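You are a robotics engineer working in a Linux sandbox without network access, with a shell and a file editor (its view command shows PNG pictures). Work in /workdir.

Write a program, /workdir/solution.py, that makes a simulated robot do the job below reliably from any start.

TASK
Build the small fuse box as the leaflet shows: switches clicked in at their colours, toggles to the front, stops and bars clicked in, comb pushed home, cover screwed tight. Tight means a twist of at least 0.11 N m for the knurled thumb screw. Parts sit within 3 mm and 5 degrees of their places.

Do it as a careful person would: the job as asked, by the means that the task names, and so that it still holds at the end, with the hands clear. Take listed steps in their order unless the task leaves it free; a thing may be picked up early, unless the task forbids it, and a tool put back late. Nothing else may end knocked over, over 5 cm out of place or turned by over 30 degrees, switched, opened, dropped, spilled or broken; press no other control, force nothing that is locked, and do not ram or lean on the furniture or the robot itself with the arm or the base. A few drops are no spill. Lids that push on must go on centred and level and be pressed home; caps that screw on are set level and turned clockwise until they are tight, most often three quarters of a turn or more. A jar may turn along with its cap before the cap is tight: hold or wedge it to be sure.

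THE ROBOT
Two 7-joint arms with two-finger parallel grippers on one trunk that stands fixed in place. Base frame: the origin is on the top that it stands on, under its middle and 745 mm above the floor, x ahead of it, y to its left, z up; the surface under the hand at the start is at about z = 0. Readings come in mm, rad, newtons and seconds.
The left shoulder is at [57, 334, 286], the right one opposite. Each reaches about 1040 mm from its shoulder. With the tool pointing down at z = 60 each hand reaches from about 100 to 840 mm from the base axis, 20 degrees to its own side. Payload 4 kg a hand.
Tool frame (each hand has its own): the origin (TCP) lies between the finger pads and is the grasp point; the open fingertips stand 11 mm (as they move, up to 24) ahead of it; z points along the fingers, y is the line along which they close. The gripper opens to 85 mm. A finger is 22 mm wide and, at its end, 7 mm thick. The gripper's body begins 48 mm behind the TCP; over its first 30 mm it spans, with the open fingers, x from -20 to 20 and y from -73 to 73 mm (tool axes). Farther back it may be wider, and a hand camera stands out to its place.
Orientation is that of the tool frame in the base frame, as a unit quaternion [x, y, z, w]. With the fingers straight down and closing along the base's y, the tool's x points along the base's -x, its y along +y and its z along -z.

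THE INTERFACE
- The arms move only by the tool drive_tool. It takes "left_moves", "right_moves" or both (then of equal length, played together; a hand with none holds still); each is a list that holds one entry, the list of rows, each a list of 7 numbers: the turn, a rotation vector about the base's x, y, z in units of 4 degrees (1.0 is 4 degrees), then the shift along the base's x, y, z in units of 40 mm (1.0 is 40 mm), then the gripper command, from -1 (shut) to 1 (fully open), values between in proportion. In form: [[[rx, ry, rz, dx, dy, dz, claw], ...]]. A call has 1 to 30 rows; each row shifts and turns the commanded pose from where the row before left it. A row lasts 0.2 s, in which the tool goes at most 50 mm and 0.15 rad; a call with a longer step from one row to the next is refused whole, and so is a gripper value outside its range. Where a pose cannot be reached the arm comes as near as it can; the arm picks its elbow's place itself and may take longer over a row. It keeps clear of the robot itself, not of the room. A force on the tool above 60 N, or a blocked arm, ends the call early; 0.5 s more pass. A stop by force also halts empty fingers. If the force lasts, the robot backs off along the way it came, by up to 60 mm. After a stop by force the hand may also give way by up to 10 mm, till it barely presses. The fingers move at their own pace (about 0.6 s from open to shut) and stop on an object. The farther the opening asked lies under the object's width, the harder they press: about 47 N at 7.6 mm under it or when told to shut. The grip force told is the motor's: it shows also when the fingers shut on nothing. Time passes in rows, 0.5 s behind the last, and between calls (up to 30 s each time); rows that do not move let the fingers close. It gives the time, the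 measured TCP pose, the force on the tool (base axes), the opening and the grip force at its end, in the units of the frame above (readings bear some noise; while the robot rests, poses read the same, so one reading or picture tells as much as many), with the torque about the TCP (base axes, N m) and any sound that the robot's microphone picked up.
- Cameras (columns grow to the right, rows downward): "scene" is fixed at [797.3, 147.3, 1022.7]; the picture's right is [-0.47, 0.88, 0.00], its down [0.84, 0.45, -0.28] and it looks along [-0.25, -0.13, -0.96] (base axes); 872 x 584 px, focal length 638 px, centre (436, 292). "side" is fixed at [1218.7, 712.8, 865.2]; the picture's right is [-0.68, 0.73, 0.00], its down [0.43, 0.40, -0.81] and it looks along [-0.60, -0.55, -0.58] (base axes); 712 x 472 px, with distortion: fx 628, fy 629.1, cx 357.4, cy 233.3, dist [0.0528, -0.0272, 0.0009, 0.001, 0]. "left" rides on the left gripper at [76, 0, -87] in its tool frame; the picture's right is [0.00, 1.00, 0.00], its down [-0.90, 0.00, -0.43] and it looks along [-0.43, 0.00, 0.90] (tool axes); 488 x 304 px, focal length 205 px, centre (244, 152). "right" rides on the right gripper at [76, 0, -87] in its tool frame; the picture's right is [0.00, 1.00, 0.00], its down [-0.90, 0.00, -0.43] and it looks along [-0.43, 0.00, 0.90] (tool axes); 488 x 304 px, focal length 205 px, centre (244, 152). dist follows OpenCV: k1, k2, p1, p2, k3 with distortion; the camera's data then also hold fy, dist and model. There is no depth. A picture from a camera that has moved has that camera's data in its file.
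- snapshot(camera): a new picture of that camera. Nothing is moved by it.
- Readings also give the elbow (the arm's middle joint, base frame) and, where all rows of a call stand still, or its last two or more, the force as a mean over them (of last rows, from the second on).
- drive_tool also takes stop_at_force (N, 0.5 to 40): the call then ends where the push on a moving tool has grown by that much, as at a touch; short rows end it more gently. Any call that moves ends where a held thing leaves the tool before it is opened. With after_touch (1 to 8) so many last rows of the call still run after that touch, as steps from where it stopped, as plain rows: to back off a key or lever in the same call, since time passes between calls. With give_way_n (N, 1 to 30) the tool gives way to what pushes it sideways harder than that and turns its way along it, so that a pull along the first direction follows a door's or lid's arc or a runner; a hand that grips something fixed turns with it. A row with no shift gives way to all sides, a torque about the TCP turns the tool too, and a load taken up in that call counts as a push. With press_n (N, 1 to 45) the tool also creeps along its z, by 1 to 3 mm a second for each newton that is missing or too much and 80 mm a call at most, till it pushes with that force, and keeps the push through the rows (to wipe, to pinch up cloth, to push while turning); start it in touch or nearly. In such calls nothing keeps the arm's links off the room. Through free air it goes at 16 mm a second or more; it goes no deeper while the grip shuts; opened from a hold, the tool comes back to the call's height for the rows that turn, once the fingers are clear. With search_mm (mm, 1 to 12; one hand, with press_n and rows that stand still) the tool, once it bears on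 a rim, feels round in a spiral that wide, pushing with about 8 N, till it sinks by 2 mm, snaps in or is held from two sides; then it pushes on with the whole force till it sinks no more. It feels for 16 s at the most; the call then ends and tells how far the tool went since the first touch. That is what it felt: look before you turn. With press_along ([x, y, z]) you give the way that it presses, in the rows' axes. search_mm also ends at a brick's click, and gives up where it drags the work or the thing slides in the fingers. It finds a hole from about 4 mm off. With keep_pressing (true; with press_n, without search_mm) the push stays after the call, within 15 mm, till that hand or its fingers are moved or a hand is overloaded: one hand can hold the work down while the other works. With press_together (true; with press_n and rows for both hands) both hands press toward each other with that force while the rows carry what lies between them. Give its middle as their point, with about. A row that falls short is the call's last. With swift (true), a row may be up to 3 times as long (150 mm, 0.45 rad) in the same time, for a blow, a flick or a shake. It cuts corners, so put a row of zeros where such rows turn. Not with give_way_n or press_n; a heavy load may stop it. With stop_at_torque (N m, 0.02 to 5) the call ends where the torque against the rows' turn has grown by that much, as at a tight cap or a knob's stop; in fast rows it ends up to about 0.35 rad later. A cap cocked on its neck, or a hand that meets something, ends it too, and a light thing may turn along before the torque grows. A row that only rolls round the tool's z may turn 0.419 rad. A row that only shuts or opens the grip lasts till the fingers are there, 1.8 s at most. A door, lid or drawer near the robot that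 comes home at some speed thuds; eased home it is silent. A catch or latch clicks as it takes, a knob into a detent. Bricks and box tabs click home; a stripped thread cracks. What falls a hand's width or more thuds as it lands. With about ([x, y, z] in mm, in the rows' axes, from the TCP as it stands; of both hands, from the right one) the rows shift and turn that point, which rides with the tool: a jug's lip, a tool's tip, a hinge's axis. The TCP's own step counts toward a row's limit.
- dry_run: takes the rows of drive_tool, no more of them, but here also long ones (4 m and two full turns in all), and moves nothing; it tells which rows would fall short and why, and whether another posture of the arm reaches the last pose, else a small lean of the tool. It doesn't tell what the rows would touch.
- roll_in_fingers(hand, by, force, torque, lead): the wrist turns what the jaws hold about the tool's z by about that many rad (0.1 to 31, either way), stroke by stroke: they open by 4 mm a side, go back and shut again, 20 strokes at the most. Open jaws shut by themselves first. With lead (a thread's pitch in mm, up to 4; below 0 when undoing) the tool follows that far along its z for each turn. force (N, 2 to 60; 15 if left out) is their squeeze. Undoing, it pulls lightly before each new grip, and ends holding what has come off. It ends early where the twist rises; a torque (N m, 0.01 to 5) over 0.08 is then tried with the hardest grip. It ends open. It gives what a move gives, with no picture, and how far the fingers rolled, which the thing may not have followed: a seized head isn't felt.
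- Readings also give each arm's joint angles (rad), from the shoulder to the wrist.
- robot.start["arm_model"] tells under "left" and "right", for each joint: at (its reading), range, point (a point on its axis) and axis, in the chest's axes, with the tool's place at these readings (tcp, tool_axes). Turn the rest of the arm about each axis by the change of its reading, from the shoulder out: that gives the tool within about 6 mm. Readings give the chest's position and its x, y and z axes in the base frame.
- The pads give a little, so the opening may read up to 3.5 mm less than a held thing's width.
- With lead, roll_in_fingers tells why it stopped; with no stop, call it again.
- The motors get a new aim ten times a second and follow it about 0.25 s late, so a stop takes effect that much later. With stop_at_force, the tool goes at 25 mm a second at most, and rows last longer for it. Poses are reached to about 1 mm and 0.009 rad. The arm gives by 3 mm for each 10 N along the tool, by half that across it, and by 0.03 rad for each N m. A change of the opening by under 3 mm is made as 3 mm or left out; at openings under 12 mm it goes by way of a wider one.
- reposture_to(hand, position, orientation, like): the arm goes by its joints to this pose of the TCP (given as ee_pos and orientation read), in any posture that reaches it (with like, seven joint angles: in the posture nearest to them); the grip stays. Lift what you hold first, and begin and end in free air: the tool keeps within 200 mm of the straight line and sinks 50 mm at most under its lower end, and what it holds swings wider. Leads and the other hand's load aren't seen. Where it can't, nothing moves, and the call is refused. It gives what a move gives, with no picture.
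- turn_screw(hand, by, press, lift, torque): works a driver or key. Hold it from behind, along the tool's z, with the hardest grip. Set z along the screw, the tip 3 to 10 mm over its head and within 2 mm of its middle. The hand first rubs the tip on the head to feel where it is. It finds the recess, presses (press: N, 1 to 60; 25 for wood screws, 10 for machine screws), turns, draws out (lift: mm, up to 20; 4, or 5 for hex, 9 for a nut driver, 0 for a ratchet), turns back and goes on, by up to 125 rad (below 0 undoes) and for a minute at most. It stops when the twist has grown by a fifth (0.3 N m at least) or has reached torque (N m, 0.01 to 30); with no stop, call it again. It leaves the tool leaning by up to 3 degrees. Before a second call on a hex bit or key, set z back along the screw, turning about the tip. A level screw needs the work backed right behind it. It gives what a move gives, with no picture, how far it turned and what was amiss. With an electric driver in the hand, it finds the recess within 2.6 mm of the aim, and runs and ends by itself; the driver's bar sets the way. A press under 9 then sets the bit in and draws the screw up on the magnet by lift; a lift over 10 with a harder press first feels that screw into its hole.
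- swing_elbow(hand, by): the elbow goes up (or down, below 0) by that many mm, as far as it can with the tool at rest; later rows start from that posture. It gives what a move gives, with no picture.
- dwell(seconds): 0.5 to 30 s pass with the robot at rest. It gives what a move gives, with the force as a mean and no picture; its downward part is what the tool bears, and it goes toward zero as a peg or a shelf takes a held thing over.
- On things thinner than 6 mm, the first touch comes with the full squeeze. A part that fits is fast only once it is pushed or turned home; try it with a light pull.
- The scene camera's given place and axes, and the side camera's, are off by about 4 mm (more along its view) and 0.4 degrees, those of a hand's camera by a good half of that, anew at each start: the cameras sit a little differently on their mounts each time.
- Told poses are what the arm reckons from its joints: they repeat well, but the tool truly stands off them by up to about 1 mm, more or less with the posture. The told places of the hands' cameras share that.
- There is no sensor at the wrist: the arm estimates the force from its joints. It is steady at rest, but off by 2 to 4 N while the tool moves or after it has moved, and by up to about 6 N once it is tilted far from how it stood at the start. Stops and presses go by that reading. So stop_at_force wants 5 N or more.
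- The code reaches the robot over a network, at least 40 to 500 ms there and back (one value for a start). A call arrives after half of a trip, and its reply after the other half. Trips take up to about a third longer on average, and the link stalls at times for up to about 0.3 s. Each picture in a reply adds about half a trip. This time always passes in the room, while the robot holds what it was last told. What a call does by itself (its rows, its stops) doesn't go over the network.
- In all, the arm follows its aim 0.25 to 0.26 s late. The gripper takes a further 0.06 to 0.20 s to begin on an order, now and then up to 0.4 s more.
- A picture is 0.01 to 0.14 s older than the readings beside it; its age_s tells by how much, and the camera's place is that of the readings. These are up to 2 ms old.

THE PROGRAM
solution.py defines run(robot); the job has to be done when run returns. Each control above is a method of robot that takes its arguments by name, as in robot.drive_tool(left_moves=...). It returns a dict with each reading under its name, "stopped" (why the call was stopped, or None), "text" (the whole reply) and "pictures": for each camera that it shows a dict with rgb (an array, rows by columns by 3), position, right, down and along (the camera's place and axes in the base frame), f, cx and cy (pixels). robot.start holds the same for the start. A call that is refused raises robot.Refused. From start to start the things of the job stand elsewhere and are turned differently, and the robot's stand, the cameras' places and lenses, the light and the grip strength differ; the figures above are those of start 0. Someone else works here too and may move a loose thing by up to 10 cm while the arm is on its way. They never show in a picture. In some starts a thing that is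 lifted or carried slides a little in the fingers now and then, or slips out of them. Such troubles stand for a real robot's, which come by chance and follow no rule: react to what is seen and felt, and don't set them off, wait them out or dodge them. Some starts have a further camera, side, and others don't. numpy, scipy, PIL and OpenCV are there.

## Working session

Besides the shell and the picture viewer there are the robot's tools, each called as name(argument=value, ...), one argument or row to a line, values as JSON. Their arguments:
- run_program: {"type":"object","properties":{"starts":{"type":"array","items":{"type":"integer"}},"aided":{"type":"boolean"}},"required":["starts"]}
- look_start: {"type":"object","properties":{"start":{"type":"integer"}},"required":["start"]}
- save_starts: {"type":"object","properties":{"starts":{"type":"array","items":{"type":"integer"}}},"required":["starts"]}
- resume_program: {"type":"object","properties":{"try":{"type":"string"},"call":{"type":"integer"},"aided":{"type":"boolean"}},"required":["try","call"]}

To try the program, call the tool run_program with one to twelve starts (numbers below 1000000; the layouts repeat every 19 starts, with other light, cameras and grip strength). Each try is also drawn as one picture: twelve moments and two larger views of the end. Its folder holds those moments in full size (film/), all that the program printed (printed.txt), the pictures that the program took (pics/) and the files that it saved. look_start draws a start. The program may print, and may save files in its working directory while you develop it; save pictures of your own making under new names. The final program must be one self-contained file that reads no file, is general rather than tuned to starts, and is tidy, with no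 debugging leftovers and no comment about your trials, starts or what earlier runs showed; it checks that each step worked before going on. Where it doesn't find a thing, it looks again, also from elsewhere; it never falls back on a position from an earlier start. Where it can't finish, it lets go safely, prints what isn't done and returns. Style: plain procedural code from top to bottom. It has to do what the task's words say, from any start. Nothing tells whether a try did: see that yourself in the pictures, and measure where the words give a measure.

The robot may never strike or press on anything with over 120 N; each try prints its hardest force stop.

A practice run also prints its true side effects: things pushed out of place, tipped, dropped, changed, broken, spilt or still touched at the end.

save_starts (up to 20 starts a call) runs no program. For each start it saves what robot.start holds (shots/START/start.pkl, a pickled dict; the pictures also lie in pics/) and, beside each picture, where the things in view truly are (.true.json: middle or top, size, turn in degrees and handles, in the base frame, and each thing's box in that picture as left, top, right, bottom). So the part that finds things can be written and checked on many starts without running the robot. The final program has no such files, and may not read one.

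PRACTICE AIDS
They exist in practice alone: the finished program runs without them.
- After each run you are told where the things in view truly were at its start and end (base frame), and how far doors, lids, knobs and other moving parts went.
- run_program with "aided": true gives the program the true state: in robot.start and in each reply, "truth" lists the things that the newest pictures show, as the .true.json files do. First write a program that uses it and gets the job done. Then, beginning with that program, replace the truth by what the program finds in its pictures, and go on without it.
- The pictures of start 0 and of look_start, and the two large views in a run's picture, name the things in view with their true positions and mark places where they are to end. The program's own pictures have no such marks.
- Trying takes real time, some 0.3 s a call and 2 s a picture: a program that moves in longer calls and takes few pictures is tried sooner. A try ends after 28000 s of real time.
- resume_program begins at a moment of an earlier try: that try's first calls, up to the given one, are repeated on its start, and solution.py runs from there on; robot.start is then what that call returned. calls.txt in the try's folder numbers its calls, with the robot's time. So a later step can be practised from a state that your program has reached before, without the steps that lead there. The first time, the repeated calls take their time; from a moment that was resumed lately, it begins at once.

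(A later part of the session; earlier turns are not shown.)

```bash
cd /workdir && cat src/40_pictures.py src/45_finding.py
```

```text
# ---------------------------------------------------------------- pictures

TOPPLED = 0.4


def picture_of(data, camera):
    """A picture with its camera's pose as told, and the parts of the robot that stand in its way."""
    axes = Rotation.from_matrix(np.c_[data["right"], data["down"], data["along"]]).as_matrix()
    rgb = np.asarray(data["rgb"], np.float32)
    picture = SimpleNamespace(camera=camera, told=pose_of(axes, data["position"]), focal=data["f"],
                              centre=np.array([data["cx"], data["cy"]]), size=np.array(rgb.shape[1::-1]),
                              rgb=cv2.GaussianBlur(rgb, (0, 0), 0.6), hand=[], misfit=None)
    if camera in HANDS:
        picture.hand = [(shape_of(gripper_blocks(opening(camera), "mask")), tool(camera))]
    else:
        picture.hand = [(shape_of(arm_blocks(hand)), np.eye(4)) for hand in HANDS]
    return picture


def look(camera):
    data = command("snapshot", camera=camera)["pictures"][camera]
    dump(camera, data)  #DBG
    return picture_of(data, camera)


def camera_pose(picture):
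    return picture.told @ state.mount[picture.camera]


def project(picture, points):
    local = apply(inverse(camera_pose(picture)), points)
    return picture.centre + picture.focal * local[:, :2] / np.maximum(local[:, 2:], 1)


def cast_pixels(picture, shape, pixels):
    """Distance, block number and tone number of what the shape shows at these pixels."""
    pose = camera_pose(picture)
    rays = unit(np.c_[(pixels - picture.centre) / picture.focal, np.ones(len(pixels))]) @ pose[:3, :3].T
    parts = [cast(shape, pose[:3, 3], part) for part in np.array_split(rays, len(rays) // 5000 + 1)]
    distance, blocks, normals = [np.concatenate(column) for column in zip(*parts)]
    return distance, blocks, np.where(blocks < 0, TABLE, shape.colours[blocks] + len(COLOURS) * (normals[:, 2] < 0.5))


def tones_of(rgb):
    """Logarithmic brightness, red over green and green over blue."""
    red, green, blue = np.moveaxis(np.log(rgb + 6), -1, 0)
    return np.stack([(red + green + blue) / 3, red - green, green - blue], axis=-1)


def balance(picture, mat_tones):
    """Work out how badly each tone fits each pixel (0 to 100), given how the mat looks in this picture."""
    tones = (tones_of(picture.rgb) - np.float32(mat_tones)).reshape(-1, 3).T.copy()
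    misses = ((((tones - row[:3, None]) / row[3:, None]) ** 2).sum(axis=0) for row in TONES)
    picture.misfit = np.array([np.int8(100 * miss / (miss + 7)) for miss in misses])
    state.mat_tones[picture.camera] = mat_tones


def expect(picture, items, afresh=True):
    """Take the items as known: note how far away they are at each pixel, and how badly they fit it."""
    rows, columns = np.mgrid[1:picture.size[1]:2, 1:picture.size[0]:2]
    distance, _, tones = [image.reshape(rows.shape).repeat(2, axis=0).repeat(2, axis=1).ravel() for image in
                          cast_pixels(picture, joined(items + picture.hand), np.c_[columns.ravel(), rows.ravel()])]
    if picture.misfit is None:
        bare, usual = tones_of(picture.rgb.reshape(-1, 3)[tones == MAT][::7]), state.mat_tones.get(picture.camera)
        if usual is not None:
            bare = bare[(np.abs(bare - usual) < [0.6, 0.1, 0.1]).all(axis=1)]
        balance(picture, np.median(bare, axis=0) if len(bare) > 200 or usual is None else usual)
    known = picture.misfit[tones, np.arange(len(tones))].clip(0, 70) * (tones % len(COLOURS) != MASK)
    ground = tones % len(COLOURS) <= TABLE
    known[ground] = np.minimum(known, picture.misfit[:TABLE + 1].min(axis=0) + 15)[ground]
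    if not afresh:
        known, distance = np.where(distance < picture.distance, known, picture.known), \
            np.minimum(distance, picture.distance)
    picture.known, picture.distance = known, np.float32(distance)


def support(picture, surface, poses, every=1):
    """For each pose: how many more pixels are explained with a thing there, and how many it fills."""
    places, normals, areas, colours = [column[::every] for column in vars(surface).values()]
    places, normals = np.float32(np.c_[places, np.ones(len(places))].T), np.float32(normals.T)
    (width, height), (middle_x, middle_y) = picture.size.tolist(), picture.centre.tolist()
    explained, filled = [], []
    for part in np.array_split(poses, len(poses) * len(areas) // 50000 + 1):
        local = np.float32(inverse(camera_pose(picture))[:3] @ part)
        x, y, z = [np.ascontiguousarray(local[:, axis]) @ places for axis in range(3)]
        eyes = -np.einsum("nij,ni->nj", local[:, :, :3], local[:, :, 3])
        facing = np.maximum(eyes @ normals - (places[:3] * normals).sum(axis=0), 0)
        scale = np.float32(picture.focal) / np.maximum(z, 20)
        column, row = np.int32(x * scale + middle_x), np.int32(y * scale + middle_y)
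        seen = (column > 0) & (column < width) & (row > 0) & (row < height)
        pixel = (row * width + column) * seen
        seen &= x * x + y * y + z * z < (picture.distance.take(pixel) + 1.5) ** 2
        tones = colours + len(COLOURS) * (np.float32(part[:, 2, :3]) @ normals < 0.5)
        gain = picture.known.take(pixel) - picture.misfit.take(tones * (width * height) + pixel)
        weight = facing * seen * (scale * scale * scale) * np.float32(areas * every / picture.focal)
        explained.append((weight * gain).sum(axis=1) / 100)
        filled.append(weight.sum(axis=1))
    return np.concatenate(explained), np.concatenate(filled)


def merit(pictures, kind, poses, every=1):
    """What a thing explains at each pose, counting more where it stands upright and explains most of what it fills."""
    explained, filled = np.sum([support(picture, kind.surface, poses, every) for picture in pictures], axis=0)
    upright = (poses[:, 2, 2] > 0.9) | (len(pictures) > 1)
    return explained * (explained / (filled + 30)) ** 2 * np.where(upright, 1, TOPPLED)


def moved_about(poses, offsets, angles):
    """Every pose turned about its own upright by each angle and shifted by each offset."""
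    turns = np.array([about_z(angle)[:3, :3] for angle in angles])
    result = np.tile(np.float32(poses)[:, None, None], (1, len(angles), len(offsets), 1, 1))
    result[..., :3, :3] = turns[None, :, None] @ result[..., :3, :3]
    result[..., :offsets.shape[1], 3] += offsets
    return result.reshape(-1, 4, 4)


def grid(half_x, half_y, step):
    axes = [np.arange(-int(half / step), int(half / step) + 1) * step for half in (half_x, half_y)]
    return np.stack(np.meshgrid(*axes), axis=-1).reshape(-1, 2)


def polish(picture, kind, pose):
    """The best pose near this one on the same ground, with its merit."""
    for part in (1, 0.5, 0.5, 0.5, 0.25, 0.25, 0.12):
        step = kind.step * part
        poses = moved_about([pose @ shift(*kind.middle)], grid(step, step, step), np.array([0, -8, 8]) * part)
        poses = poses @ shift(*-kind.middle)
        merits = merit([picture], kind, poses)
        pose = poses[merits.argmax()]
    return merits.max(), pose_of(turn(turn_vector(pose)), pose[:3, 3])


def guesses(picture, kind, spots):
    """Poses worth a closer look for a kind of thing that rests with its middle over one of the spots."""
    kept = []
    for rest in kind.rests:
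        for part in np.array_split(spots, len(spots) // 500 + 1):
            angles = np.arange(0, kind.period if rest[2, 2] > 0.9 else 360, 12)
            poses = moved_about([rest], part, angles) @ np.float32(shift(*-kind.middle))
            explained, filled = support(picture, kind.surface, poses, len(kind.surface.areas) // 60)
            kept.append(poses[explained > -0.05 * filled])
    return np.concatenate(kept)


def alike(poses, pose, kind):
    """Which poses differ little from this one."""
    near = np.linalg.norm((poses - pose)[:, :3] @ np.r_[kind.middle, 1], axis=1) < 2.5 * kind.step
    return near & (np.abs(poses - pose)[:, :3, :3].max(axis=(1, 2)) < 0.8)


def best_guess(picture, kind, poses):
    """Polish the best few different poses; gives the merit and pose of the winner."""
    poses = poses[np.argsort(-merit([picture], kind, poses))]
    found = []
    while len(poses) and len(found) < 4:
        found.append(polish(picture, kind, poses[0]))
        poses = poses[~alike(poses, poses[0], kind)]
    return max(found, key=lambda pair: pair[0], default=(0.0, None))


def visible_edges(picture, shape, pose, others):
    """Edge points of a shape that the picture should show: places, pixels, directions across them, tone steps."""
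    scene, eye = joined([(shape, pose)] + others + picture.hand), camera_pose(picture)[:3, 3]
    spacing = max(2.5 * np.linalg.norm(pose[:3, 3] - eye) / picture.focal, shape.halves.max() / 30)
    places, directions, blocks = edge_points(joined([(shape, pose)]), eye, spacing)
    pixels = project(picture, places)
    inside = ((pixels > 5) & (pixels < picture.size - 5)).all(axis=1)
    places, directions, blocks, pixels = places[inside], directions[inside], blocks[inside], pixels[inside]
    across = unit(project(picture, places + 0.1 * directions) - pixels) @ [[0, 1], [-1, 0]]
    near = [cast_pixels(picture, scene, pixels + side * across) for side in (-0.05, 0.05)]
    keep = np.abs(np.minimum(near[0][0], near[1][0]) - np.linalg.norm(places - eye, axis=1)) < 0.6
    keep &= (near[0][1] == blocks) | (near[1][1] == blocks)
    places, pixels, across = places[keep], pixels[keep], across[keep]
    first, second = [cast_pixels(picture, scene, pixels + side * across)[2] for side in (-1.2, 1.2)]
    keep = (first != second) & (first % len(COLOURS) != MASK) & (second % len(COLOURS) != MASK)
    return places[keep], pixels[keep], across[keep], (TONES[second] - TONES[first])[keep, :3]


def edge_offsets(picture, pixels, across, expected, reach):
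    """How far across each expected edge the picture shows one, and how clearly (0 to 1)."""
    steps = np.arange(-reach - 1, reach + 1.01, 0.5)
    lines = pixels[:, None] + steps[:, None] * across[:, None] - 0.5
    along = (across @ [[0, 1], [-1, 0]])[:, None]
    profile = sum(cv2.remap(picture.rgb, np.float32(lines + aside * along), None, cv2.INTER_CUBIC,
                            borderMode=cv2.BORDER_REPLICATE) for aside in (-1, 0, 1)).clip(0) / 3
    slope = np.linalg.norm(profile[:, 2:] - profile[:, :-2], axis=2)
    tones = tones_of(profile)
    change = (tones[:, 2:] - tones[:, :-2]) * [1, 2, 2]
    agreement = (unit(change) * unit(expected * [1, 2, 2])[:, None]).sum(axis=2)
    clarity = np.clip(np.linalg.norm(change, axis=2) / 0.2 - 0.15, 0, 1) * np.clip(0.5 + 0.7 * agreement, 0, 1)
    clarity = clarity[:, 1:-1] * (slope[:, 1:-1] >= slope[:, 2:]) * (slope[:, 1:-1] > slope[:, :-2])
    best = (clarity * np.exp(-(steps[2:-2] / reach) ** 2)).argmax(axis=1)
    rows = np.arange(len(best))
    before, peak, after = [slope[rows, best + k] for k in range(3)]
    between_steps = np.clip(0.25 * (before - after) / (before - 2 * peak + after - 1e-6), -0.25, 0.25)
    return steps[best + 2] + between_steps, clarity[rows, best]


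def nudge(values):
    """A small shift (mm) and turn (degrees) as a pose."""
    return pose_of(turn(np.radians(values[3:])), values[:3])


def fit(pictures, shape, start, slack, others, mount_slack=None, reaches=(6, 4, 3, 2, 1.5, 1.5), pivot=np.eye(4)):
    """Fit a shape's edges to pictures of one camera; with mount_slack the camera's mount is fitted as well.

    The slack says how far the pose may shift and turn in the pivot's axes (given in the shape's frame).
    Gives the pose and the share of its edges that the pictures show.
    """
    camera, values = pictures[0].camera, np.zeros(12)
    mount, spreads = state.mount[camera], np.r_[slack, np.full(6, 1e-4) if mount_slack is None else mount_slack]
    pose, share = start, 0.0
    for reach in reaches:
        columns = []
        for picture in pictures:
            places, pixels, across, expected = visible_edges(picture, shape, pose, others)
            if len(places) < 8:
                continue
            changes = [frame @ nudge(sign * 0.01 * small) @ inverse(frame)
                       for frame, sign in ((pose @ pivot, 1), (camera_pose(picture), -1)) for small in np.eye(6)]
            slopes = [((project(picture, apply(change, places)) - pixels) * across).sum(axis=1) / 0.01
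                      for change in changes]
            columns.append((np.transpose(slopes), *edge_offsets(picture, pixels, across, expected, reach)))
        if not columns:
            return start, 0.0
        slopes, offsets, clarity = map(np.concatenate, zip(*columns))
        step = np.zeros(12)
        for _ in range(6):
            weights = clarity / (1 + ((offsets - slopes @ step) / (0.3 * reach)) ** 2) / reach ** 2
            step = np.linalg.solve(slopes.T @ (slopes * weights[:, None]) + np.diag(spreads ** -2.0),
                                   slopes.T @ (weights * offsets) - values / spreads ** 2)
        values += step
        pose, state.mount[camera] = start @ pivot @ nudge(values[:6]) @ inverse(pivot), mount @ nudge(values[6:])
        share = np.mean((clarity > 0.15) & (np.abs(offsets - slopes @ step) < 0.9))
    return pose, share
# ---------------------------------------------------------------- finding things

LEAST_LIKENESS, LEAST_SHARE = 0.1, 0.5
ANY_WAY_UP = [pose_of(matrix) for matrix in Rotation.random(1200, 0).as_matrix()]


def items_of(things):
    return [(thing.kind.shape, thing.pose) for thing in things if thing.pose is not None]


def surroundings(*left_out):
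    """All that is known to stand on the table, as (shape, pose) pairs."""
    things = [thing for thing in state.things if not any(thing is one for one in left_out)]
    pedestals = [(PEDESTAL, shift(*state.arms[hand].shoulder[:2])) for hand in HANDS]
    return items_of(things) + [(KINDS["bench"].shape, state.bench), (LEAFLET, state.bench)] + pedestals


def middle_of(thing):
    return apply(thing.pose, thing.kind.middle)


def likeness(picture, kind, pose):
    """The share of its pixels that a thing at this pose explains."""
    explained, filled = support(picture, kind.surface, pose[None])
    return explained[0] / (filled[0] + 30)


def find_bench(picture):
    """The mat's pose, with y towards the leaflet behind it; None where the picture shows no mat."""
    tones = tones_of(picture.rgb[::3, ::3]).reshape(-1, 3)
    low, high = np.percentile(tones[:, 0], [90, 97])
    balance(picture, np.median(tones[(tones[:, 0] >= low) & (tones[:, 0] <= high)], axis=0) - [0.86, -0.18, -0.18])
    contrast = (picture.misfit[TABLE] - picture.misfit[MAT]) // 4
    picture.misfit[:] = picture.known = 0 * contrast
    picture.misfit[MAT], picture.misfit[TABLE] = -contrast, 4 * contrast
    picture.distance = np.full(len(contrast), 1e4, np.float32)
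    kind = KINDS["bench"]
    spots = np.c_[grid(250, 300, 12) + [450, 0]] @ np.eye(2, 3) + [0, 0, TABLE_TOP]
    poses = moved_about([np.eye(4)], spots, np.arange(0, 180, 5))
    pose = best_guess(picture, kind, poses[np.argsort(-merit([picture], kind, poses, 16))[:1000]])[1]
    found, picture.misfit = likeness(picture, kind, pose), None
    if found < 0.03:
        return None
    pose = pose if pose[:3, 1] @ pose[:3, 3] < 0 else pose @ about_z(180)
    return fit([picture], shape_of(bench_blocks()[:1]), pose, [10, 10, 0.1, 0.01, 0.01, 2], [], reaches=(8, 6, 4, 2))[0]


def lose(thing):
    """Give up a thing's pose, but remember where it was."""
    if thing.pose is not None:
        thing.last = middle_of(thing)
    thing.pose, thing.views = None, []


def shown(picture, kind, points, size):
    """Round each point: the share of pixels that nothing known explains and that have the colours of this kind."""
    pixels = project(picture, points).astype(int)
    inside = ((pixels >= 0) & (pixels < picture.size)).all(axis=1)
    blur = int(size * picture.focal / np.linalg.norm(points.mean(axis=0) - picture.told[:3, 3])) + 3
    tones = np.unique(kind.shape.colours)
    image = picture.known - picture.misfit[np.r_[tones, tones + len(COLOURS)]].min(axis=0) > 10
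    image = cv2.blur(np.float32(image).reshape(picture.size[::-1]), (blur, blur))
    return image[(pixels * inside[:, None])[:, 1], (pixels * inside[:, None])[:, 0]] * inside


def promising(picture, kind, places):
    """Spots for a thing to rest on, among these places on the mat or table, where the picture shows its colours."""
    floors = surroundings(*[thing for thing in state.things if kind.big or not thing.kind.big])
    spots = np.c_[places, np.maximum(height_at(height_map(floors), places), TABLE_TOP)]
    return spots[(shown(picture, kind, spots + [0, 0, kind.size.min() / 2], kind.size.min()) > 0.3)
                 & (spots[:, 2] < PAD_TOP + 1)]


def refine(picture, thing, pose):
    """Fit a resting thing to the picture's edges, from this guess. Gives the pose and the share of edges seen.

    A thing that lies askew is fitted together with its earlier views.
    """
    level, others = inverse(pose) @ shift(*apply(pose, thing.kind.middle)), surroundings(thing)
    if thing.views:
        pose = fit([picture, *thing.views], thing.kind.shape, pose, [2] * 6, others, None, (3, 2, 1.5), level)[0]
        return pose, fit([picture], thing.kind.shape, pose, [0.5] * 6, others, None, (2, 1.5), level)[1]
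    return fit([picture], thing.kind.shape, pose, [5, 5, 0.3, 0.2, 0.2, 6], others, pivot=level,
               reaches=(6, 4, 3, 2, 1.5, 1.5) if picture.camera in HANDS else (3, 2, 1.5))


def spot(picture, things, region):
    """Search a region (its pose, half length and half width) for these things, the clearest first."""
    frame, half_x, half_y = region
    waiting = {thing.name: [one for one in things if one.name == thing.name] for thing in things}
    poses, best, misses = {}, {}, 0
    for name, (thing, *_) in waiting.items():
        places = grid(half_x, half_y, thing.kind.step) @ frame[:2, :2].T + frame[:2, 3]
        poses[name], best[name] = guesses(picture, thing.kind, promising(picture, thing.kind, places)), (np.inf, None, False)
    while best and misses < 4 + len(things):
        name = max(best, key=lambda key: best[key][0])
        thing, (_, pose, fresh) = waiting[name][0], best[name]
        if not fresh:
            merits = merit([picture], thing.kind, poses[name], 4)
            poses[name] = poses[name][np.argsort(-merits)[:(merits > 0).sum()]]
            best[name] = (*best_guess(picture, thing.kind, poses[name][:300]), True)
            continue
        if pose is None or likeness(picture, thing.kind, pose) < LEAST_LIKENESS:
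            del best[name]
            continue
        fitted, share = refine(picture, thing, pose)
        if name != "holder" and (share < 0.7 or picture.camera in HANDS): log("  spot", picture.camera, name, apply(fitted, thing.kind.middle), heading(fitted[:3, 0]), "up", fitted[2, 2], "share", share, "like", likeness(picture, thing.kind, pose))  #DBG
        thing.dbg = (share, likeness(picture, thing.kind, pose))  #DBG
        if share > LEAST_SHARE:
            waiting[name].pop(0).pose = fitted
            expect(picture, items_of([thing]), afresh=False)
        else:
            distance = picture.distance
            expect(picture, [(thing.kind.shape, pose)], afresh=False)
            picture.distance, misses = distance, misses + 1
        best = {key: (*value[:2], False) for key, value in best.items() if waiting[key]}


def spot_missing(picture, volumes=(1e6, 5e4, 1e4, 0)):
    """Search the mat and its borders for the things that have no pose, in groups of falling volume."""
    expect(picture, surroundings())
    for most, least in zip((np.inf, *volumes), volumes):
        things = [thing for thing in state.things if thing.pose is None and least < thing.kind.size.prod() <= most]
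        spot(picture, things, (state.bench, MAT_X + 90, MAT_Y + 30))


def heights_over(ground, outline, poses):
    """For each pose, how far the outline stays over the ground."""
    points = np.float32(outline) @ poses[:, :3, :3].transpose(0, 2, 1) + poses[:, None, :3, 3]
    return (points[..., 2] - height_at(ground, points.reshape(-1, 3)).reshape(points.shape[:2])).min(axis=1)


def tumbled_guesses(pictures, kind, place, ground):
    """Poses, any way up, of a thing's middle near this place where all pictures show its colours."""
    places = grid(170, 170, 1.5 * kind.step) + place[:2]
    floor = np.maximum(height_at(cv2.erode(ground, np.ones((15, 15), np.uint8)), places), TABLE_TOP)
    points = np.concatenate([np.c_[places, floor + height] for height in
                             np.arange(kind.size.min() / 2, kind.size.max() / 2 + 25, 1.5 * kind.step)])
    scores = sum(np.sqrt(shown(picture, kind, points, size)) for picture in pictures for size in np.sort(kind.size)[1:])
    middles = []
    for _ in range(10):
        middles.append(points[scores.argmax()])
        scores[np.linalg.norm(points - middles[-1], axis=1) < 0.3 * kind.size.max()] = 0
    turns = [about_z(angle) @ placed(rest, 0) for rest in kind.rests for angle in range(0, 360, 10)]
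    return moved_about([*turns, *ANY_WAY_UP], np.array(middles), [0])


def climb(pictures, kind, poses, ground):
    """From these poses of a thing's middle, the few different ones that fit pictures and ground best."""
    random, back, outline = np.random.default_rng(0), np.float32(shift(*-kind.middle)), kind.outline[::3]

    def worth(tried, every):
        resting = np.exp(-(heights_over(ground, outline, tried @ back) / 5) ** 2) if every < 8 else 1
        return merit(pictures, kind, tried @ back, every) * (0.5 + 0.5 * resting)

    poses = poses[np.argsort(-worth(poses, len(kind.surface.areas) // 60 + 8))[:600]]
    for count, every, scales in ((40, 5, np.linspace(1, 0.3, 14)), (6, 1, np.linspace(0.5, 0.1, 14))):
        waiting, poses = poses[np.argsort(-worth(poses, every))], []
        while len(waiting) and len(poses) < count:
            poses.append(waiting[0])
            waiting = waiting[(np.abs(waiting - waiting[0]) > [0.35, 0.35, 0.35, 3 * kind.step]).any(axis=(1, 2))]
        poses = np.array(poses)
        for scale in scales:
            steps = random.normal(size=(24, 6)) * scale * np.r_[0, np.ones(23)][:, None]
            tried = np.repeat(poses[:, None], 24, axis=1)
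            tried[..., :3, :3] = Rotation.from_rotvec(0.17 * steps[:, 3:]).as_matrix() @ tried[..., :3, :3]
            tried[..., :3, 3] += kind.step * steps[:, :3]
            best = worth(tried.reshape(-1, 4, 4), every).reshape(-1, 24).argmax(axis=1)
            poses = tried[np.arange(len(poses)), best]
    return [pose_of(turn(turn_vector(pose)), pose[:3, 3]) @ shift(*-kind.middle) for pose in poses]


def spot_tumbled(pictures, thing, place):
    """Search round a place, in pictures from several sides, for a thing that may lie any way up and on anything."""
    kind, others = thing.kind, surroundings(thing)
    ground, found = height_map(others), []
    for guess in climb(pictures, kind, tumbled_guesses(pictures, kind, place, ground), ground):
        pose, share = fit(pictures, kind.shape, guess, [3, 3, 3, 6, 6, 6], others, pivot=shift(*kind.middle))
        like = np.mean([likeness(picture, kind, pose) for picture in pictures])
        log("  tumbled", thing.name, apply(pose, kind.middle), "z row", pose[2, :3] * 10, "share", share, "like", like, "over", clearance(ground, apply(pose, kind.outline)))  #DBG
        if share > LEAST_SHARE and like > 0:
            found.append((share + like, pose))
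    if found:
        pose = max(found, key=lambda pair: pair[0])[1]
        thing.pose, thing.views = pose, pictures
        axis = np.abs(pose[2, :3]).argmax()
        if abs(pose[2, axis]) > 0.996 and apply(pose, kind.outline)[:, 2].min() < PAD_TOP + 2:
            level = pose_of(turn(np.cross(pose[:3, axis], [0, 0, pose[2, axis]])) @ pose[:3, :3], middle_of(thing))
            thing.pose, thing.views = level @ shift(*-kind.middle), []
            thing.pose[2, 3] -= apply(thing.pose, kind.outline)[:, 2].min() - max(
                TABLE_TOP, height_at(height_map([(KINDS["bench"].shape, state.bench)]), level[None, :3, 3])[0])
        for picture in pictures:
            expect(picture, items_of([thing]), afresh=False)


def locate(hand, thing):
    """Find a thing with a hand's camera: where it is thought to be, or else round about."""
    picture, frame = look(hand), shift(*middle_of(thing))
    if thing.views:
        thing.pose, share = refine(picture, thing, thing.pose)
        log("  askew", middle_of(thing), "share", share)  #DBG
        if share > LEAST_SHARE:
            return True
    lose(thing)
    expect(picture, surroundings())
    for reach in (5 * thing.kind.step, 130):
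        if thing.pose is None:
            spot(picture, [thing], (frame, reach, reach))
    if thing.name == "screw":
        spot(picture, [one for one in state.things if one.name == "holder" and one.pose is None], (frame, 90, 90))
    return thing.pose is not None


def check_hold(picture):
    """Measure how the held thing sits, as it may slide down or swing in the fingers. False where it isn't seen."""
    thing, here, others = state.held, tool(state.held.hand), surroundings()
    down, pads = -here[2, :3] * [1, 0, 1], shift(z=fingertip(thing.grip.width) - 8)
    slides = [shift(*depth * down) for depth in range(0, 19, 3)]

    def fitted(change, slack):
        guess = here @ change @ thing.taken
        return fit([picture], thing.kind.shape, guess, slack, others, None, (3, 2, 1.5, 1.5), inverse(guess) @ here @ pads)

    fits = [fitted(slide, [0.25, 0.3, 0.8, 0.25, 0.3, 0.3]) for slide in slides]
    pose, share = fits[np.argmax([share - 0.02 * number for number, (_, share) in enumerate(fits)])]
    shares = np.array([share for _, share in fits]) * 100  #DBG
    if share < 0.62:
        expect(picture, others)
        changes = np.array([slide @ shift(x=x) @ pads @ about_y(angle) @ inverse(pads)
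                            for slide in slides for x in (0, -3, 3, -7, 7) for angle in np.arange(-60, 61, 2.5)])
        gains = support(picture, thing.kind.surface, here @ changes @ thing.taken, 3)[0]
        swung = [fitted(change, [1.5, 0.3, 1.5, 0.25, 3, 0.3]) for change in (changes[gains.argmax()], np.eye(4))]
        log("  swung?", swung[0][1], swung[1][1])  #DBG
        pose, share = max([(pose, share + 0.15), *swung], key=lambda pair: pair[1])
    change = inverse(here) @ pose @ inverse(thing.taken)  #DBG
    log("  hold", change[:3, 3], np.degrees(turn_vector(change)), "share", share, shares.astype(int), "w", opening(thing.hand))  #DBG
    if share > LEAST_SHARE:
        thing.hold = inverse(here) @ pose
    return share > LEAST_SHARE


def check_base(picture):
    """Measure afresh where the base stands with all that is built on it."""
    base, before = state.base, state.base.pose
    if state.held:
        picture.hand.append((state.held.kind.shape, tool(state.held.hand) @ state.held.hold))
    level = shift(*before[:2, 3], PAD_TOP) @ about_z(heading(before[:3, 0]))
    pose, share = fit([picture], base.kind.shape, level, [4, 4, 0.8, 0.2, 0.2, 3], surroundings(base))
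    change = inverse(before) @ pose  #DBG
    log("  base", change[:3, 3], np.degrees(turn_vector(change)), "share", share)  #DBG
    base.pose = pose if share > 0.6 else None
    if base.pose is None:
        expect(picture, surroundings())
        spot(picture, [base], (level, 120, 120))
    found = base.pose is not None
    base.pose = base.pose if found else before
    return found
```

```bash
cd /workdir && cat src/50_planning.py src/60_handling.py
```

```text
# ---------------------------------------------------------------- planning

LIFT = 115.0
ROOMS = ((16, 5, 0.0), (9, 2, 0.4), (6, 0, 1.5))  # spare opening, margin round the fingers, cost


def hover(pose, height=LIFT):
    return shift(z=height) @ pose


def backed_off(pose, distance):
    """The tool pose drawn back as steeply upward as it can without moving along the fingers' closing line."""
    return shift(*distance * unit([0, 0, 1] - pose[2, 1] * pose[:3, 1])) @ pose


@cache
def hand_outline(width):
    return np.r_[outline_points(shape_of(gripper_blocks(min(width, OPEN))), 3.5), WRIST_OUTLINE]


def grounds_for(thing):
    """Height maps of what stands round a thing, one for each margin."""
    return [height_map(surroundings(thing), margin) for _, margin, _ in ROOMS]


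def room_for(pose, width, grounds):
    """How much wider than the thing the fingers can open at this tool pose, and what that tightness costs."""
    for (spare, _, cost), ground in zip(ROOMS, grounds):
        tests = [(pose, width), (pose, width + spare)] + [(backed_off(pose, 25), width + spare)] * int(abs(pose[2, 1]) > 0.1)
        if all(clearance(ground, apply(place, hand_outline(round(wide)))) > 0.2 for place, wide in tests):
            return spare, cost
    return 0, np.inf


def effort(pose, width, grounds):
    """What it costs each hand to hold a thing at this tool pose; infinite where it can't."""
    lean = np.degrees(np.arccos(np.clip(-pose[2, 2], -1, 1)))
    if lean > 62 or abs(pose[2, 1]) > 0.6:
        return np.full(2, np.inf)
    strains = np.array([max(posture_for(hand, place)[1] for place in (pose, hover(pose))) for hand in HANDS])
    return strains + lean / 40 + (room_for(pose, width, grounds)[1] if strains.min() < np.inf else 0)


def efforts(kind, pose, grounds, seating=False):
    """The efforts of all grips on a thing at this pose, for each hand."""
    return np.array([effort(pose @ grip.pose, grip.width, grounds) if grip.seats or not seating else [np.inf] * 2
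                     for grip in kind.grips])


def seats_for(kind, seat):
    """The ways in which a thing fits its seat on the base."""
    return [seat @ about_z(angle) for angle in range(0, 360, kind.period)]


def seating_efforts(kind, seat, grounds):
    exact = grounds[-1:] * len(ROOMS)
    return np.min([efforts(kind, state.base.pose @ way, exact, True) for way in seats_for(kind, seat)], axis=0)


def free_poses(kind, grounds):
    """Poses in which a thing can be put down on free parts of the mat."""
    room = cv2.distanceTransform(np.uint8(np.abs(grounds[0] - MAT_TOP) < 0.6), cv2.DIST_L2, 3)
    poses = []
    for _ in range(9):
        place = cv2.minMaxLoc(room)[3]
        cv2.circle(room, place, 70, 0, -1)
        spot_pose = placed(state.bench, [*(place - MAP_ORIGIN), MAT_TOP])
        poses += [spot_pose @ about_z(angle) @ rest @ shift(*-kind.middle)
                  for angle in range(0, 360, 45) for rest in kind.rests]
    return [pose for pose in poses if np.abs(height_at(grounds[0], apply(pose, kind.outline)) - MAT_TOP).max() < 0.6]


def detours(kind, seat, grounds):
    """Poses to put a thing down in, the efforts of the grips there, and what remains to do from each."""
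    poses, seating = free_poses(kind, grounds), seating_efforts(kind, seat, grounds)
    table = np.array([efforts(kind, pose, grounds) for pose in poses]).reshape(-1, *seating.shape)
    upright = 7.0 if kind is KINDS["screw"] else 2.0
    risk, onward = np.array([upright if pose[2, 2] > 0.9 else 3.0 for pose in poses]), seating
    for _ in range(3):
        remaining = (table + onward).min(axis=(1, 2), initial=np.inf) + risk
        onward = np.minimum(seating, (table + remaining[:, None, None]).min(axis=0, initial=np.inf))
    return poses, onward, remaining


def choose_grip(thing, seat):
    """The best way to take a thing up on its way to its seat: cost, hand and grip."""
    kind, grounds = thing.kind, grounds_for(thing)
    gaps = [[gap_between(tool(hand), hover(thing.pose @ grip.pose)) for hand in HANDS] for grip in kind.grips]
    here = efforts(kind, thing.pose, grounds) + np.minimum(np.array(gaps) @ [0.004, 0.004], 0.5)
    here += [[0.4 * is_parked(hand) + 0.6 * sum(grip is one for one in thing.failed) for hand in HANDS]
             for grip in kind.grips]
    costs = here + seating_efforts(kind, seat, grounds)
    if costs.min() > 3.4 and here.min() < np.inf:
        costs = here + detours(kind, seat, grounds)[1]
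    grip, hand = np.unravel_index(costs.argmin(), costs.shape)
    return costs.min(), HANDS[hand], kind.grips[grip]


def rough_grip(thing):
    """The tool's pose in the held thing's frame; a slide or a slight swing since it was gripped is left out."""
    return thing.grip.pose if gap_between(inverse(thing.hold), thing.grip.pose)[1] < 6 else inverse(thing.hold)


def choose_seat(hand, seat):
    """Of the ways in which the held thing fits its seat, the best that the hand can reach; None if there is none."""
    thing, ways = state.held, seats_for(state.held.kind, seat)
    grounds, poses = grounds_for(thing)[-1:] * len(ROOMS), [state.base.pose @ way @ rough_grip(thing) for way in ways]
    costs = [effort(pose, thing.grip.width, grounds)[HANDS.index(hand)] + 0.002 * gap_between(pose, tool(hand))[1]
             for pose in poses]
    return ways[np.argmin(costs)] if min(costs) < np.inf and thing.grip.seats else None


def choose_rest(hand, seat):
    """Where to put the held thing down so as to take it up better: its pose and the tool's."""
    thing, grounds = state.held, grounds_for(state.held)
    poses, _, remaining = detours(thing.kind, seat, grounds)
    for grip in (rough_grip(thing), thing.grip.pose):
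        costs = [effort(pose @ grip, thing.grip.width, grounds)[HANDS.index(hand)] + min(rest, 30)
                 for pose, rest in zip(poses, remaining)]
        if min(costs, default=np.inf) < np.inf:
            return poses[np.argmin(costs)], poses[np.argmin(costs)] @ grip
    return thing.origin, thing.origin @ thing.grip.pose


def way_room(hand, poses, ground, outline):
    """How far the hand stays over everything while it goes by its joints from pose to pose."""
    postures = [posture_for(hand, pose)[0] for pose in poses]
    if any(angles is None for angles in postures):
        return -np.inf
    return min(clearance(ground, apply(chain(hand, start + (end - start) * part)[0], outline))
               for start, end in zip(postures, postures[1:]) for part in np.linspace(0.05, 0.95, 16))


def plan_way(hand, goal):
    """Poses to pass by the joints, from straight over the tool's place to straight over the goal."""
    start, ground, outline = tool(hand), height_map(surroundings(), 8), hand_outline(round(state.width[hand]))
    if state.held:
        outline = np.r_[hand_outline(round(opening(hand))), apply(state.held.hold, state.held.kind.outline)]
    best = (-np.inf, [start, goal])
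    for height in range(100, 420, 30):
        first, last = [raised(pose, max(pose[2, 3], height)) for pose in (start, goal)]
        first, last = [high if posture_for(hand, high)[1] < 2 else low for high, low in zip((first, last), best[1][::len(best[1]) - 1])]
        middle = shift(*(first[:3, 3] + last[:3, 3]) / 2)
        for stops in ([], [placed(first, middle[:3, 3])], [placed(last, middle[:3, 3])], [placed(first, last[:3, 3])],
                      [placed(last, first[:3, 3])]):
            if all(posture_for(hand, pose)[1] < 2 for pose in stops):
                room = way_room(hand, [first, *stops, last], ground, outline)
                best = max(best, (room, [first, *stops, last]), key=lambda pair: pair[0])
                if room > 15:
                    return best[1]
    log("  TIGHT WAY", best[0])  #DBG
    return best[1]


def parking(hand):
    side = 1 if hand == "left" else -1
    return shift(*state.arms[hand].shoulder[:2]) @ about_z(35 * side) @ shift(480, 0, 380) @ about_z(90 * side) @ POINT_DOWN


def is_parked(hand):
    return gap_between(tool(hand), parking(hand))[0] < 30


def views_of(hand, target, count, distance):
    """Tool poses, well apart, from which a hand's camera looks down at the target."""
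    ground, views = height_map(surroundings(), 15), []
    for aside in (0, 70):
        aim = target + aside * unit((state.arms[hand].shoulder - target) * [1, 1, 0])
        for lean in (0, 20):
            away = about_z(heading(target - state.arms[hand].shoulder)) @ about_y(-lean)
            for angle in range(0, 360, 15):
                pose = away @ about_z(angle) @ POINT_DOWN
                pose = placed(pose, aim - apply(pose @ state.lens, [0, 0, distance]))
                if clearance(ground, apply(pose, hand_outline(OPEN))) > 20:
                    views.append((posture_for(hand, pose)[1] + aside / 200 + lean / 60, pose))
    views, chosen = [view for view in views if view[0] < 2], []
    while views and len(chosen) < count:
        chosen.append(min(views, key=lambda view: view[0] - sum(
            np.sqrt(gap_between(view[1], pose)[1] / 90) for pose in chosen))[1])
    return chosen
# ---------------------------------------------------------------- moving about and looking round

DOWN = np.array([0.0, 0.0, -1.0])


def travel(hand, goal, alone=True):
    """Bring a hand over everything to a pose in free air, with the other arm out of its way."""
    if alone:
        park(other(hand))
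    distance, angle = gap_between(tool(hand), goal)
    state.aim[hand] = tool(hand)
    if distance > 30 or angle > 12:
        first, *stops = plan_way(hand, goal)
        if first[2, 3] > tool(hand)[2, 3] + 2:
            move(hand, first, step=25)
        for pose in stops:
            reposture(hand, pose, posture_for(hand, pose)[0])
            if state.held and CHANCE.random() < TEST.get("drop_way", 0): test_drop(hand)  #DBG
    return gap_between(tool(hand), hover(goal, tool(hand)[2, 3] - goal[2, 3]))[0] < 35 and settle(hand, goal, step=25)


def test_drop(hand):  #DBG
    log("  TEST DROP", state.held.name)  #DBG
    thing, state.held = state.held, None  #DBG
    settle(hand, shift(*CHANCE.normal(size=2) * TEST.get("scatter", 25)) @ tool(hand))  #DBG
    drive(hand, [shift(*CHANCE.normal(size=2) * 12) @ state.aim[hand]], min(OPEN, thing.grip.width + 20))  #DBG
    state.held = thing  #DBG
    raise Dropped  #DBG
#DBG
#DBG
def park(hand):
    if not is_parked(hand):
        travel(hand, parking(hand), alone=False)


def lower(hand, goal):
    """Go gently to a goal among other things. False where the hand meets something on the way."""
    state.aim[hand] = tool(hand)
    return not move(hand, goal, stop_at_force=10)["stopped"]


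def rise(hand, height):
    """Straight up to this height, gently at first."""
    start = state.aim[hand]
    gentle = raised(start, min(height, start[2, 3] + 24))
    drive(hand, between(start, gentle, 6) + between(gentle, raised(start, height), 15))


def survey():
    """With both arms out of the way, check where everything is and search for what isn't there."""
    for hand in HANDS:
        park(hand)
    picture = look("scene")
    expect(picture, surroundings())
    check_base(picture)
    expect(picture, surroundings(*state.things[1:]))
    for thing in state.things[1:]:
        if thing.pose is not None:
            pose, share = refine(picture, thing, thing.pose)
            moved = gap_between(pose @ shift(*thing.kind.middle), thing.pose @ shift(*thing.kind.middle))[0]
            if share < LEAST_SHARE or likeness(picture, thing.kind, pose) < 0.03 or moved > 6:
                log("  gone", thing.name, share, likeness(picture, thing.kind, pose), moved)  #DBG
                lose(thing)
    spot_missing(picture)
    log("survey: missing", [thing.name for thing in state.things if thing.pose is None])  #DBG


def hand_for(place):
    return min(HANDS, key=lambda hand: np.linalg.norm(state.arms[hand].shoulder - place) + 200 * is_parked(hand))


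def inspect(place, things):
    """Search round a place for these things with a hand's camera, from three sides."""
    hand = hand_for(place)
    park(other(hand))
    set_fingers(hand, OPEN)
    pictures = [look(hand) for pose in views_of(hand, np.r_[place[:2], 30], 3, 260) if travel(hand, pose)]
    log("inspect", place, [thing.name for thing in things], len(pictures))  #DBG
    for picture in pictures:
        expect(picture, surroundings())
    for thing in things if len(pictures) > 1 else ():
        spot_tumbled(pictures, thing, place)


def look_again(thing):
    lose(thing)
    inspect(thing.last, [thing])


def search(name, thorough):
    """Look for what has gone from its place: from afar, then where it was last seen, and if need be all over."""
    survey()
    missing = [thing for thing in state.things if thing.pose is None and thing.name != "holder"]
    places = [thing.last for thing in missing if thing.last is not None]
    while places:
        place = places[0]
        inspect(place, [thing for thing in missing if thing.pose is None and thing.last is not None
                        and np.linalg.norm((thing.last - place)[:2]) < 100])
        places = [one for one in places if np.linalg.norm((one - place)[:2]) >= 100]
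    for x in (0, -280, 280) if thorough else ():
        wanted = [thing for thing in missing if thing.pose is None and thing.name == name]
        if wanted:
            inspect(apply(state.bench, [x, 0, 0]), wanted)


def calibrate(hand):
    """Find how a hand's camera sits on its mount, from views of the base from three sides."""
    base = state.base
    pictures = [look(hand) for pose in views_of(hand, apply(base.pose, [0, 0, 20]), 3, 290) if travel(hand, pose)]
    if len(pictures) < 3:
        return False
    state.mount[hand] = np.eye(4)
    expect(pictures[0], surroundings())
    expect(pictures[0], surroundings(base))
    pose, share = fit(pictures, base.kind.shape, polish(pictures[0], base.kind, base.pose)[1], [6, 6, 0.05, 0.01, 0.01, 3],
                      surroundings(base), [2.5] * 3 + [0.3] * 3, (12, 9, 6, 4, 3, 2, 1.5, 1.5))
    log("calibrated", hand, state.mount[hand][:3, 3], np.degrees(turn_vector(state.mount[hand])), "share", share, "base", pose[:3, 3], heading(pose[:3, 0]))  #DBG
    if share > 0.6:
        base.pose = pose
    return share > 0.6


# ---------------------------------------------------------------- taking up and putting down

def let_go(pose):
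    """Open the fingers just wide enough and draw the hand up. The thing is then at this pose."""
    thing, hand, state.held = state.held, state.held.hand, None
    spare = room_for(tool(hand), thing.grip.width, grounds_for(thing))[0]
    set_fingers(hand, min(OPEN, max(thing.grip.width, opening(hand)) + max(spare, 6)))
    thing.pose = pose
    rise(hand, tool(hand)[2, 3] + LIFT)


def pick_up(hand, thing, grip):
    """From over the thing: look once more from near by, grip it and lift it."""
    grasp, height = thing.pose @ grip.pose, tool(hand)[2, 3]
    wide = min(OPEN, grip.width + room_for(grasp, grip.width, grounds_for(thing))[0])
    set_fingers(hand, wide)
    depth = apply(thing.pose, thing.kind.outline)[:, 2].max() - apply(grasp, hand_outline(round(grip.width)))[:, 2].min()
    settle(hand, raised(backed_off(grasp, depth + 12), height))
    clear = lower(hand, backed_off(grasp, depth + 12))
    if clear:
        pose, share = refine(look(hand), thing, thing.pose)
        moved = gap_between(pose @ grip.pose, grasp)
        log("  near", (pose @ grip.pose - grasp)[:3, 3], moved[1], "share", share, "wide", wide)  #DBG
        clear = share > LEAST_SHARE and moved[0] < 6 and moved[1] < 6
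    if clear:
        thing.pose, grasp = pose, pose @ grip.pose
        settle(hand, backed_off(grasp, depth + 10))
        clear = lower(hand, grasp) and gap_between(tool(hand), grasp)[0] < 2.5
        reached = tool(hand)
        if not clear: log("  blocked", (reached - grasp)[:3, 3], force(hand))  #DBG
    if clear:
        set_fingers(hand, 0)
        log("  gripped", opening(hand), "F", force(hand), "err", (tool(hand) - grasp)[:3, 3])  #DBG
        clear = grip.width - 5 < opening(hand) < grip.width + 3
        if not clear:
            set_fingers(hand, wide)
    if not clear:
        thing.failed.append(grip)
        move(hand, backed_off(state.aim[hand], 10), step=6)
        rise(hand, height)
        return False
    slid = (inverse(grasp) @ tool(hand))[:3, 3] * [1, 0, 1]
    thing.origin, thing.hand, thing.grip, thing.failed, thing.fast = thing.pose, hand, grip, [], False
    thing.hold = thing.taken = inverse(grip.pose @ shift(*slid))
    lose(thing)
    state.held = thing
    state.heard.clear()
    rise(hand, height)
    return True


def put_down(seat):
    """Set the held thing down on a free part of the mat, so that it can be taken up better."""
    thing, hand = state.held, state.held.hand
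    pose, goal = choose_rest(hand, seat)
    log("put down at", apply(pose, thing.kind.middle), heading(pose[:3, 0]), "z row", pose[2, :3], "tool z", goal[:3, 2] * 90)  #DBG
    travel(hand, hover(goal))
    check_hold(look(hand))
    lowest = [apply(place, thing.kind.outline)[:, 2].min() for place in (pose, goal @ thing.hold)]
    lower(hand, hover(goal, np.clip(lowest[0] - lowest[1], -2, 25) - 1.5))
    let_go(placed(pose, pose[:3, 3] + (apply(tool(hand) @ thing.hold, thing.kind.middle)
                                       - apply(pose, thing.kind.middle)) * [1, 1, 0]))


def after_drop():
    """Note where the held thing was lost, and draw the hand out."""
    thing, hand, state.held = state.held, state.held.hand, None
    thing.last, thing.fast = apply(tool(hand) @ thing.hold, thing.kind.middle), has_snapped()
    log("DROPPED", thing.name, thing.last, "kit", apply(inverse(state.base.pose), thing.last), state.heard)  #DBG
    state.aim[hand] = tool(hand)
    rise(hand, max(tool(hand)[2, 3], 190))
```

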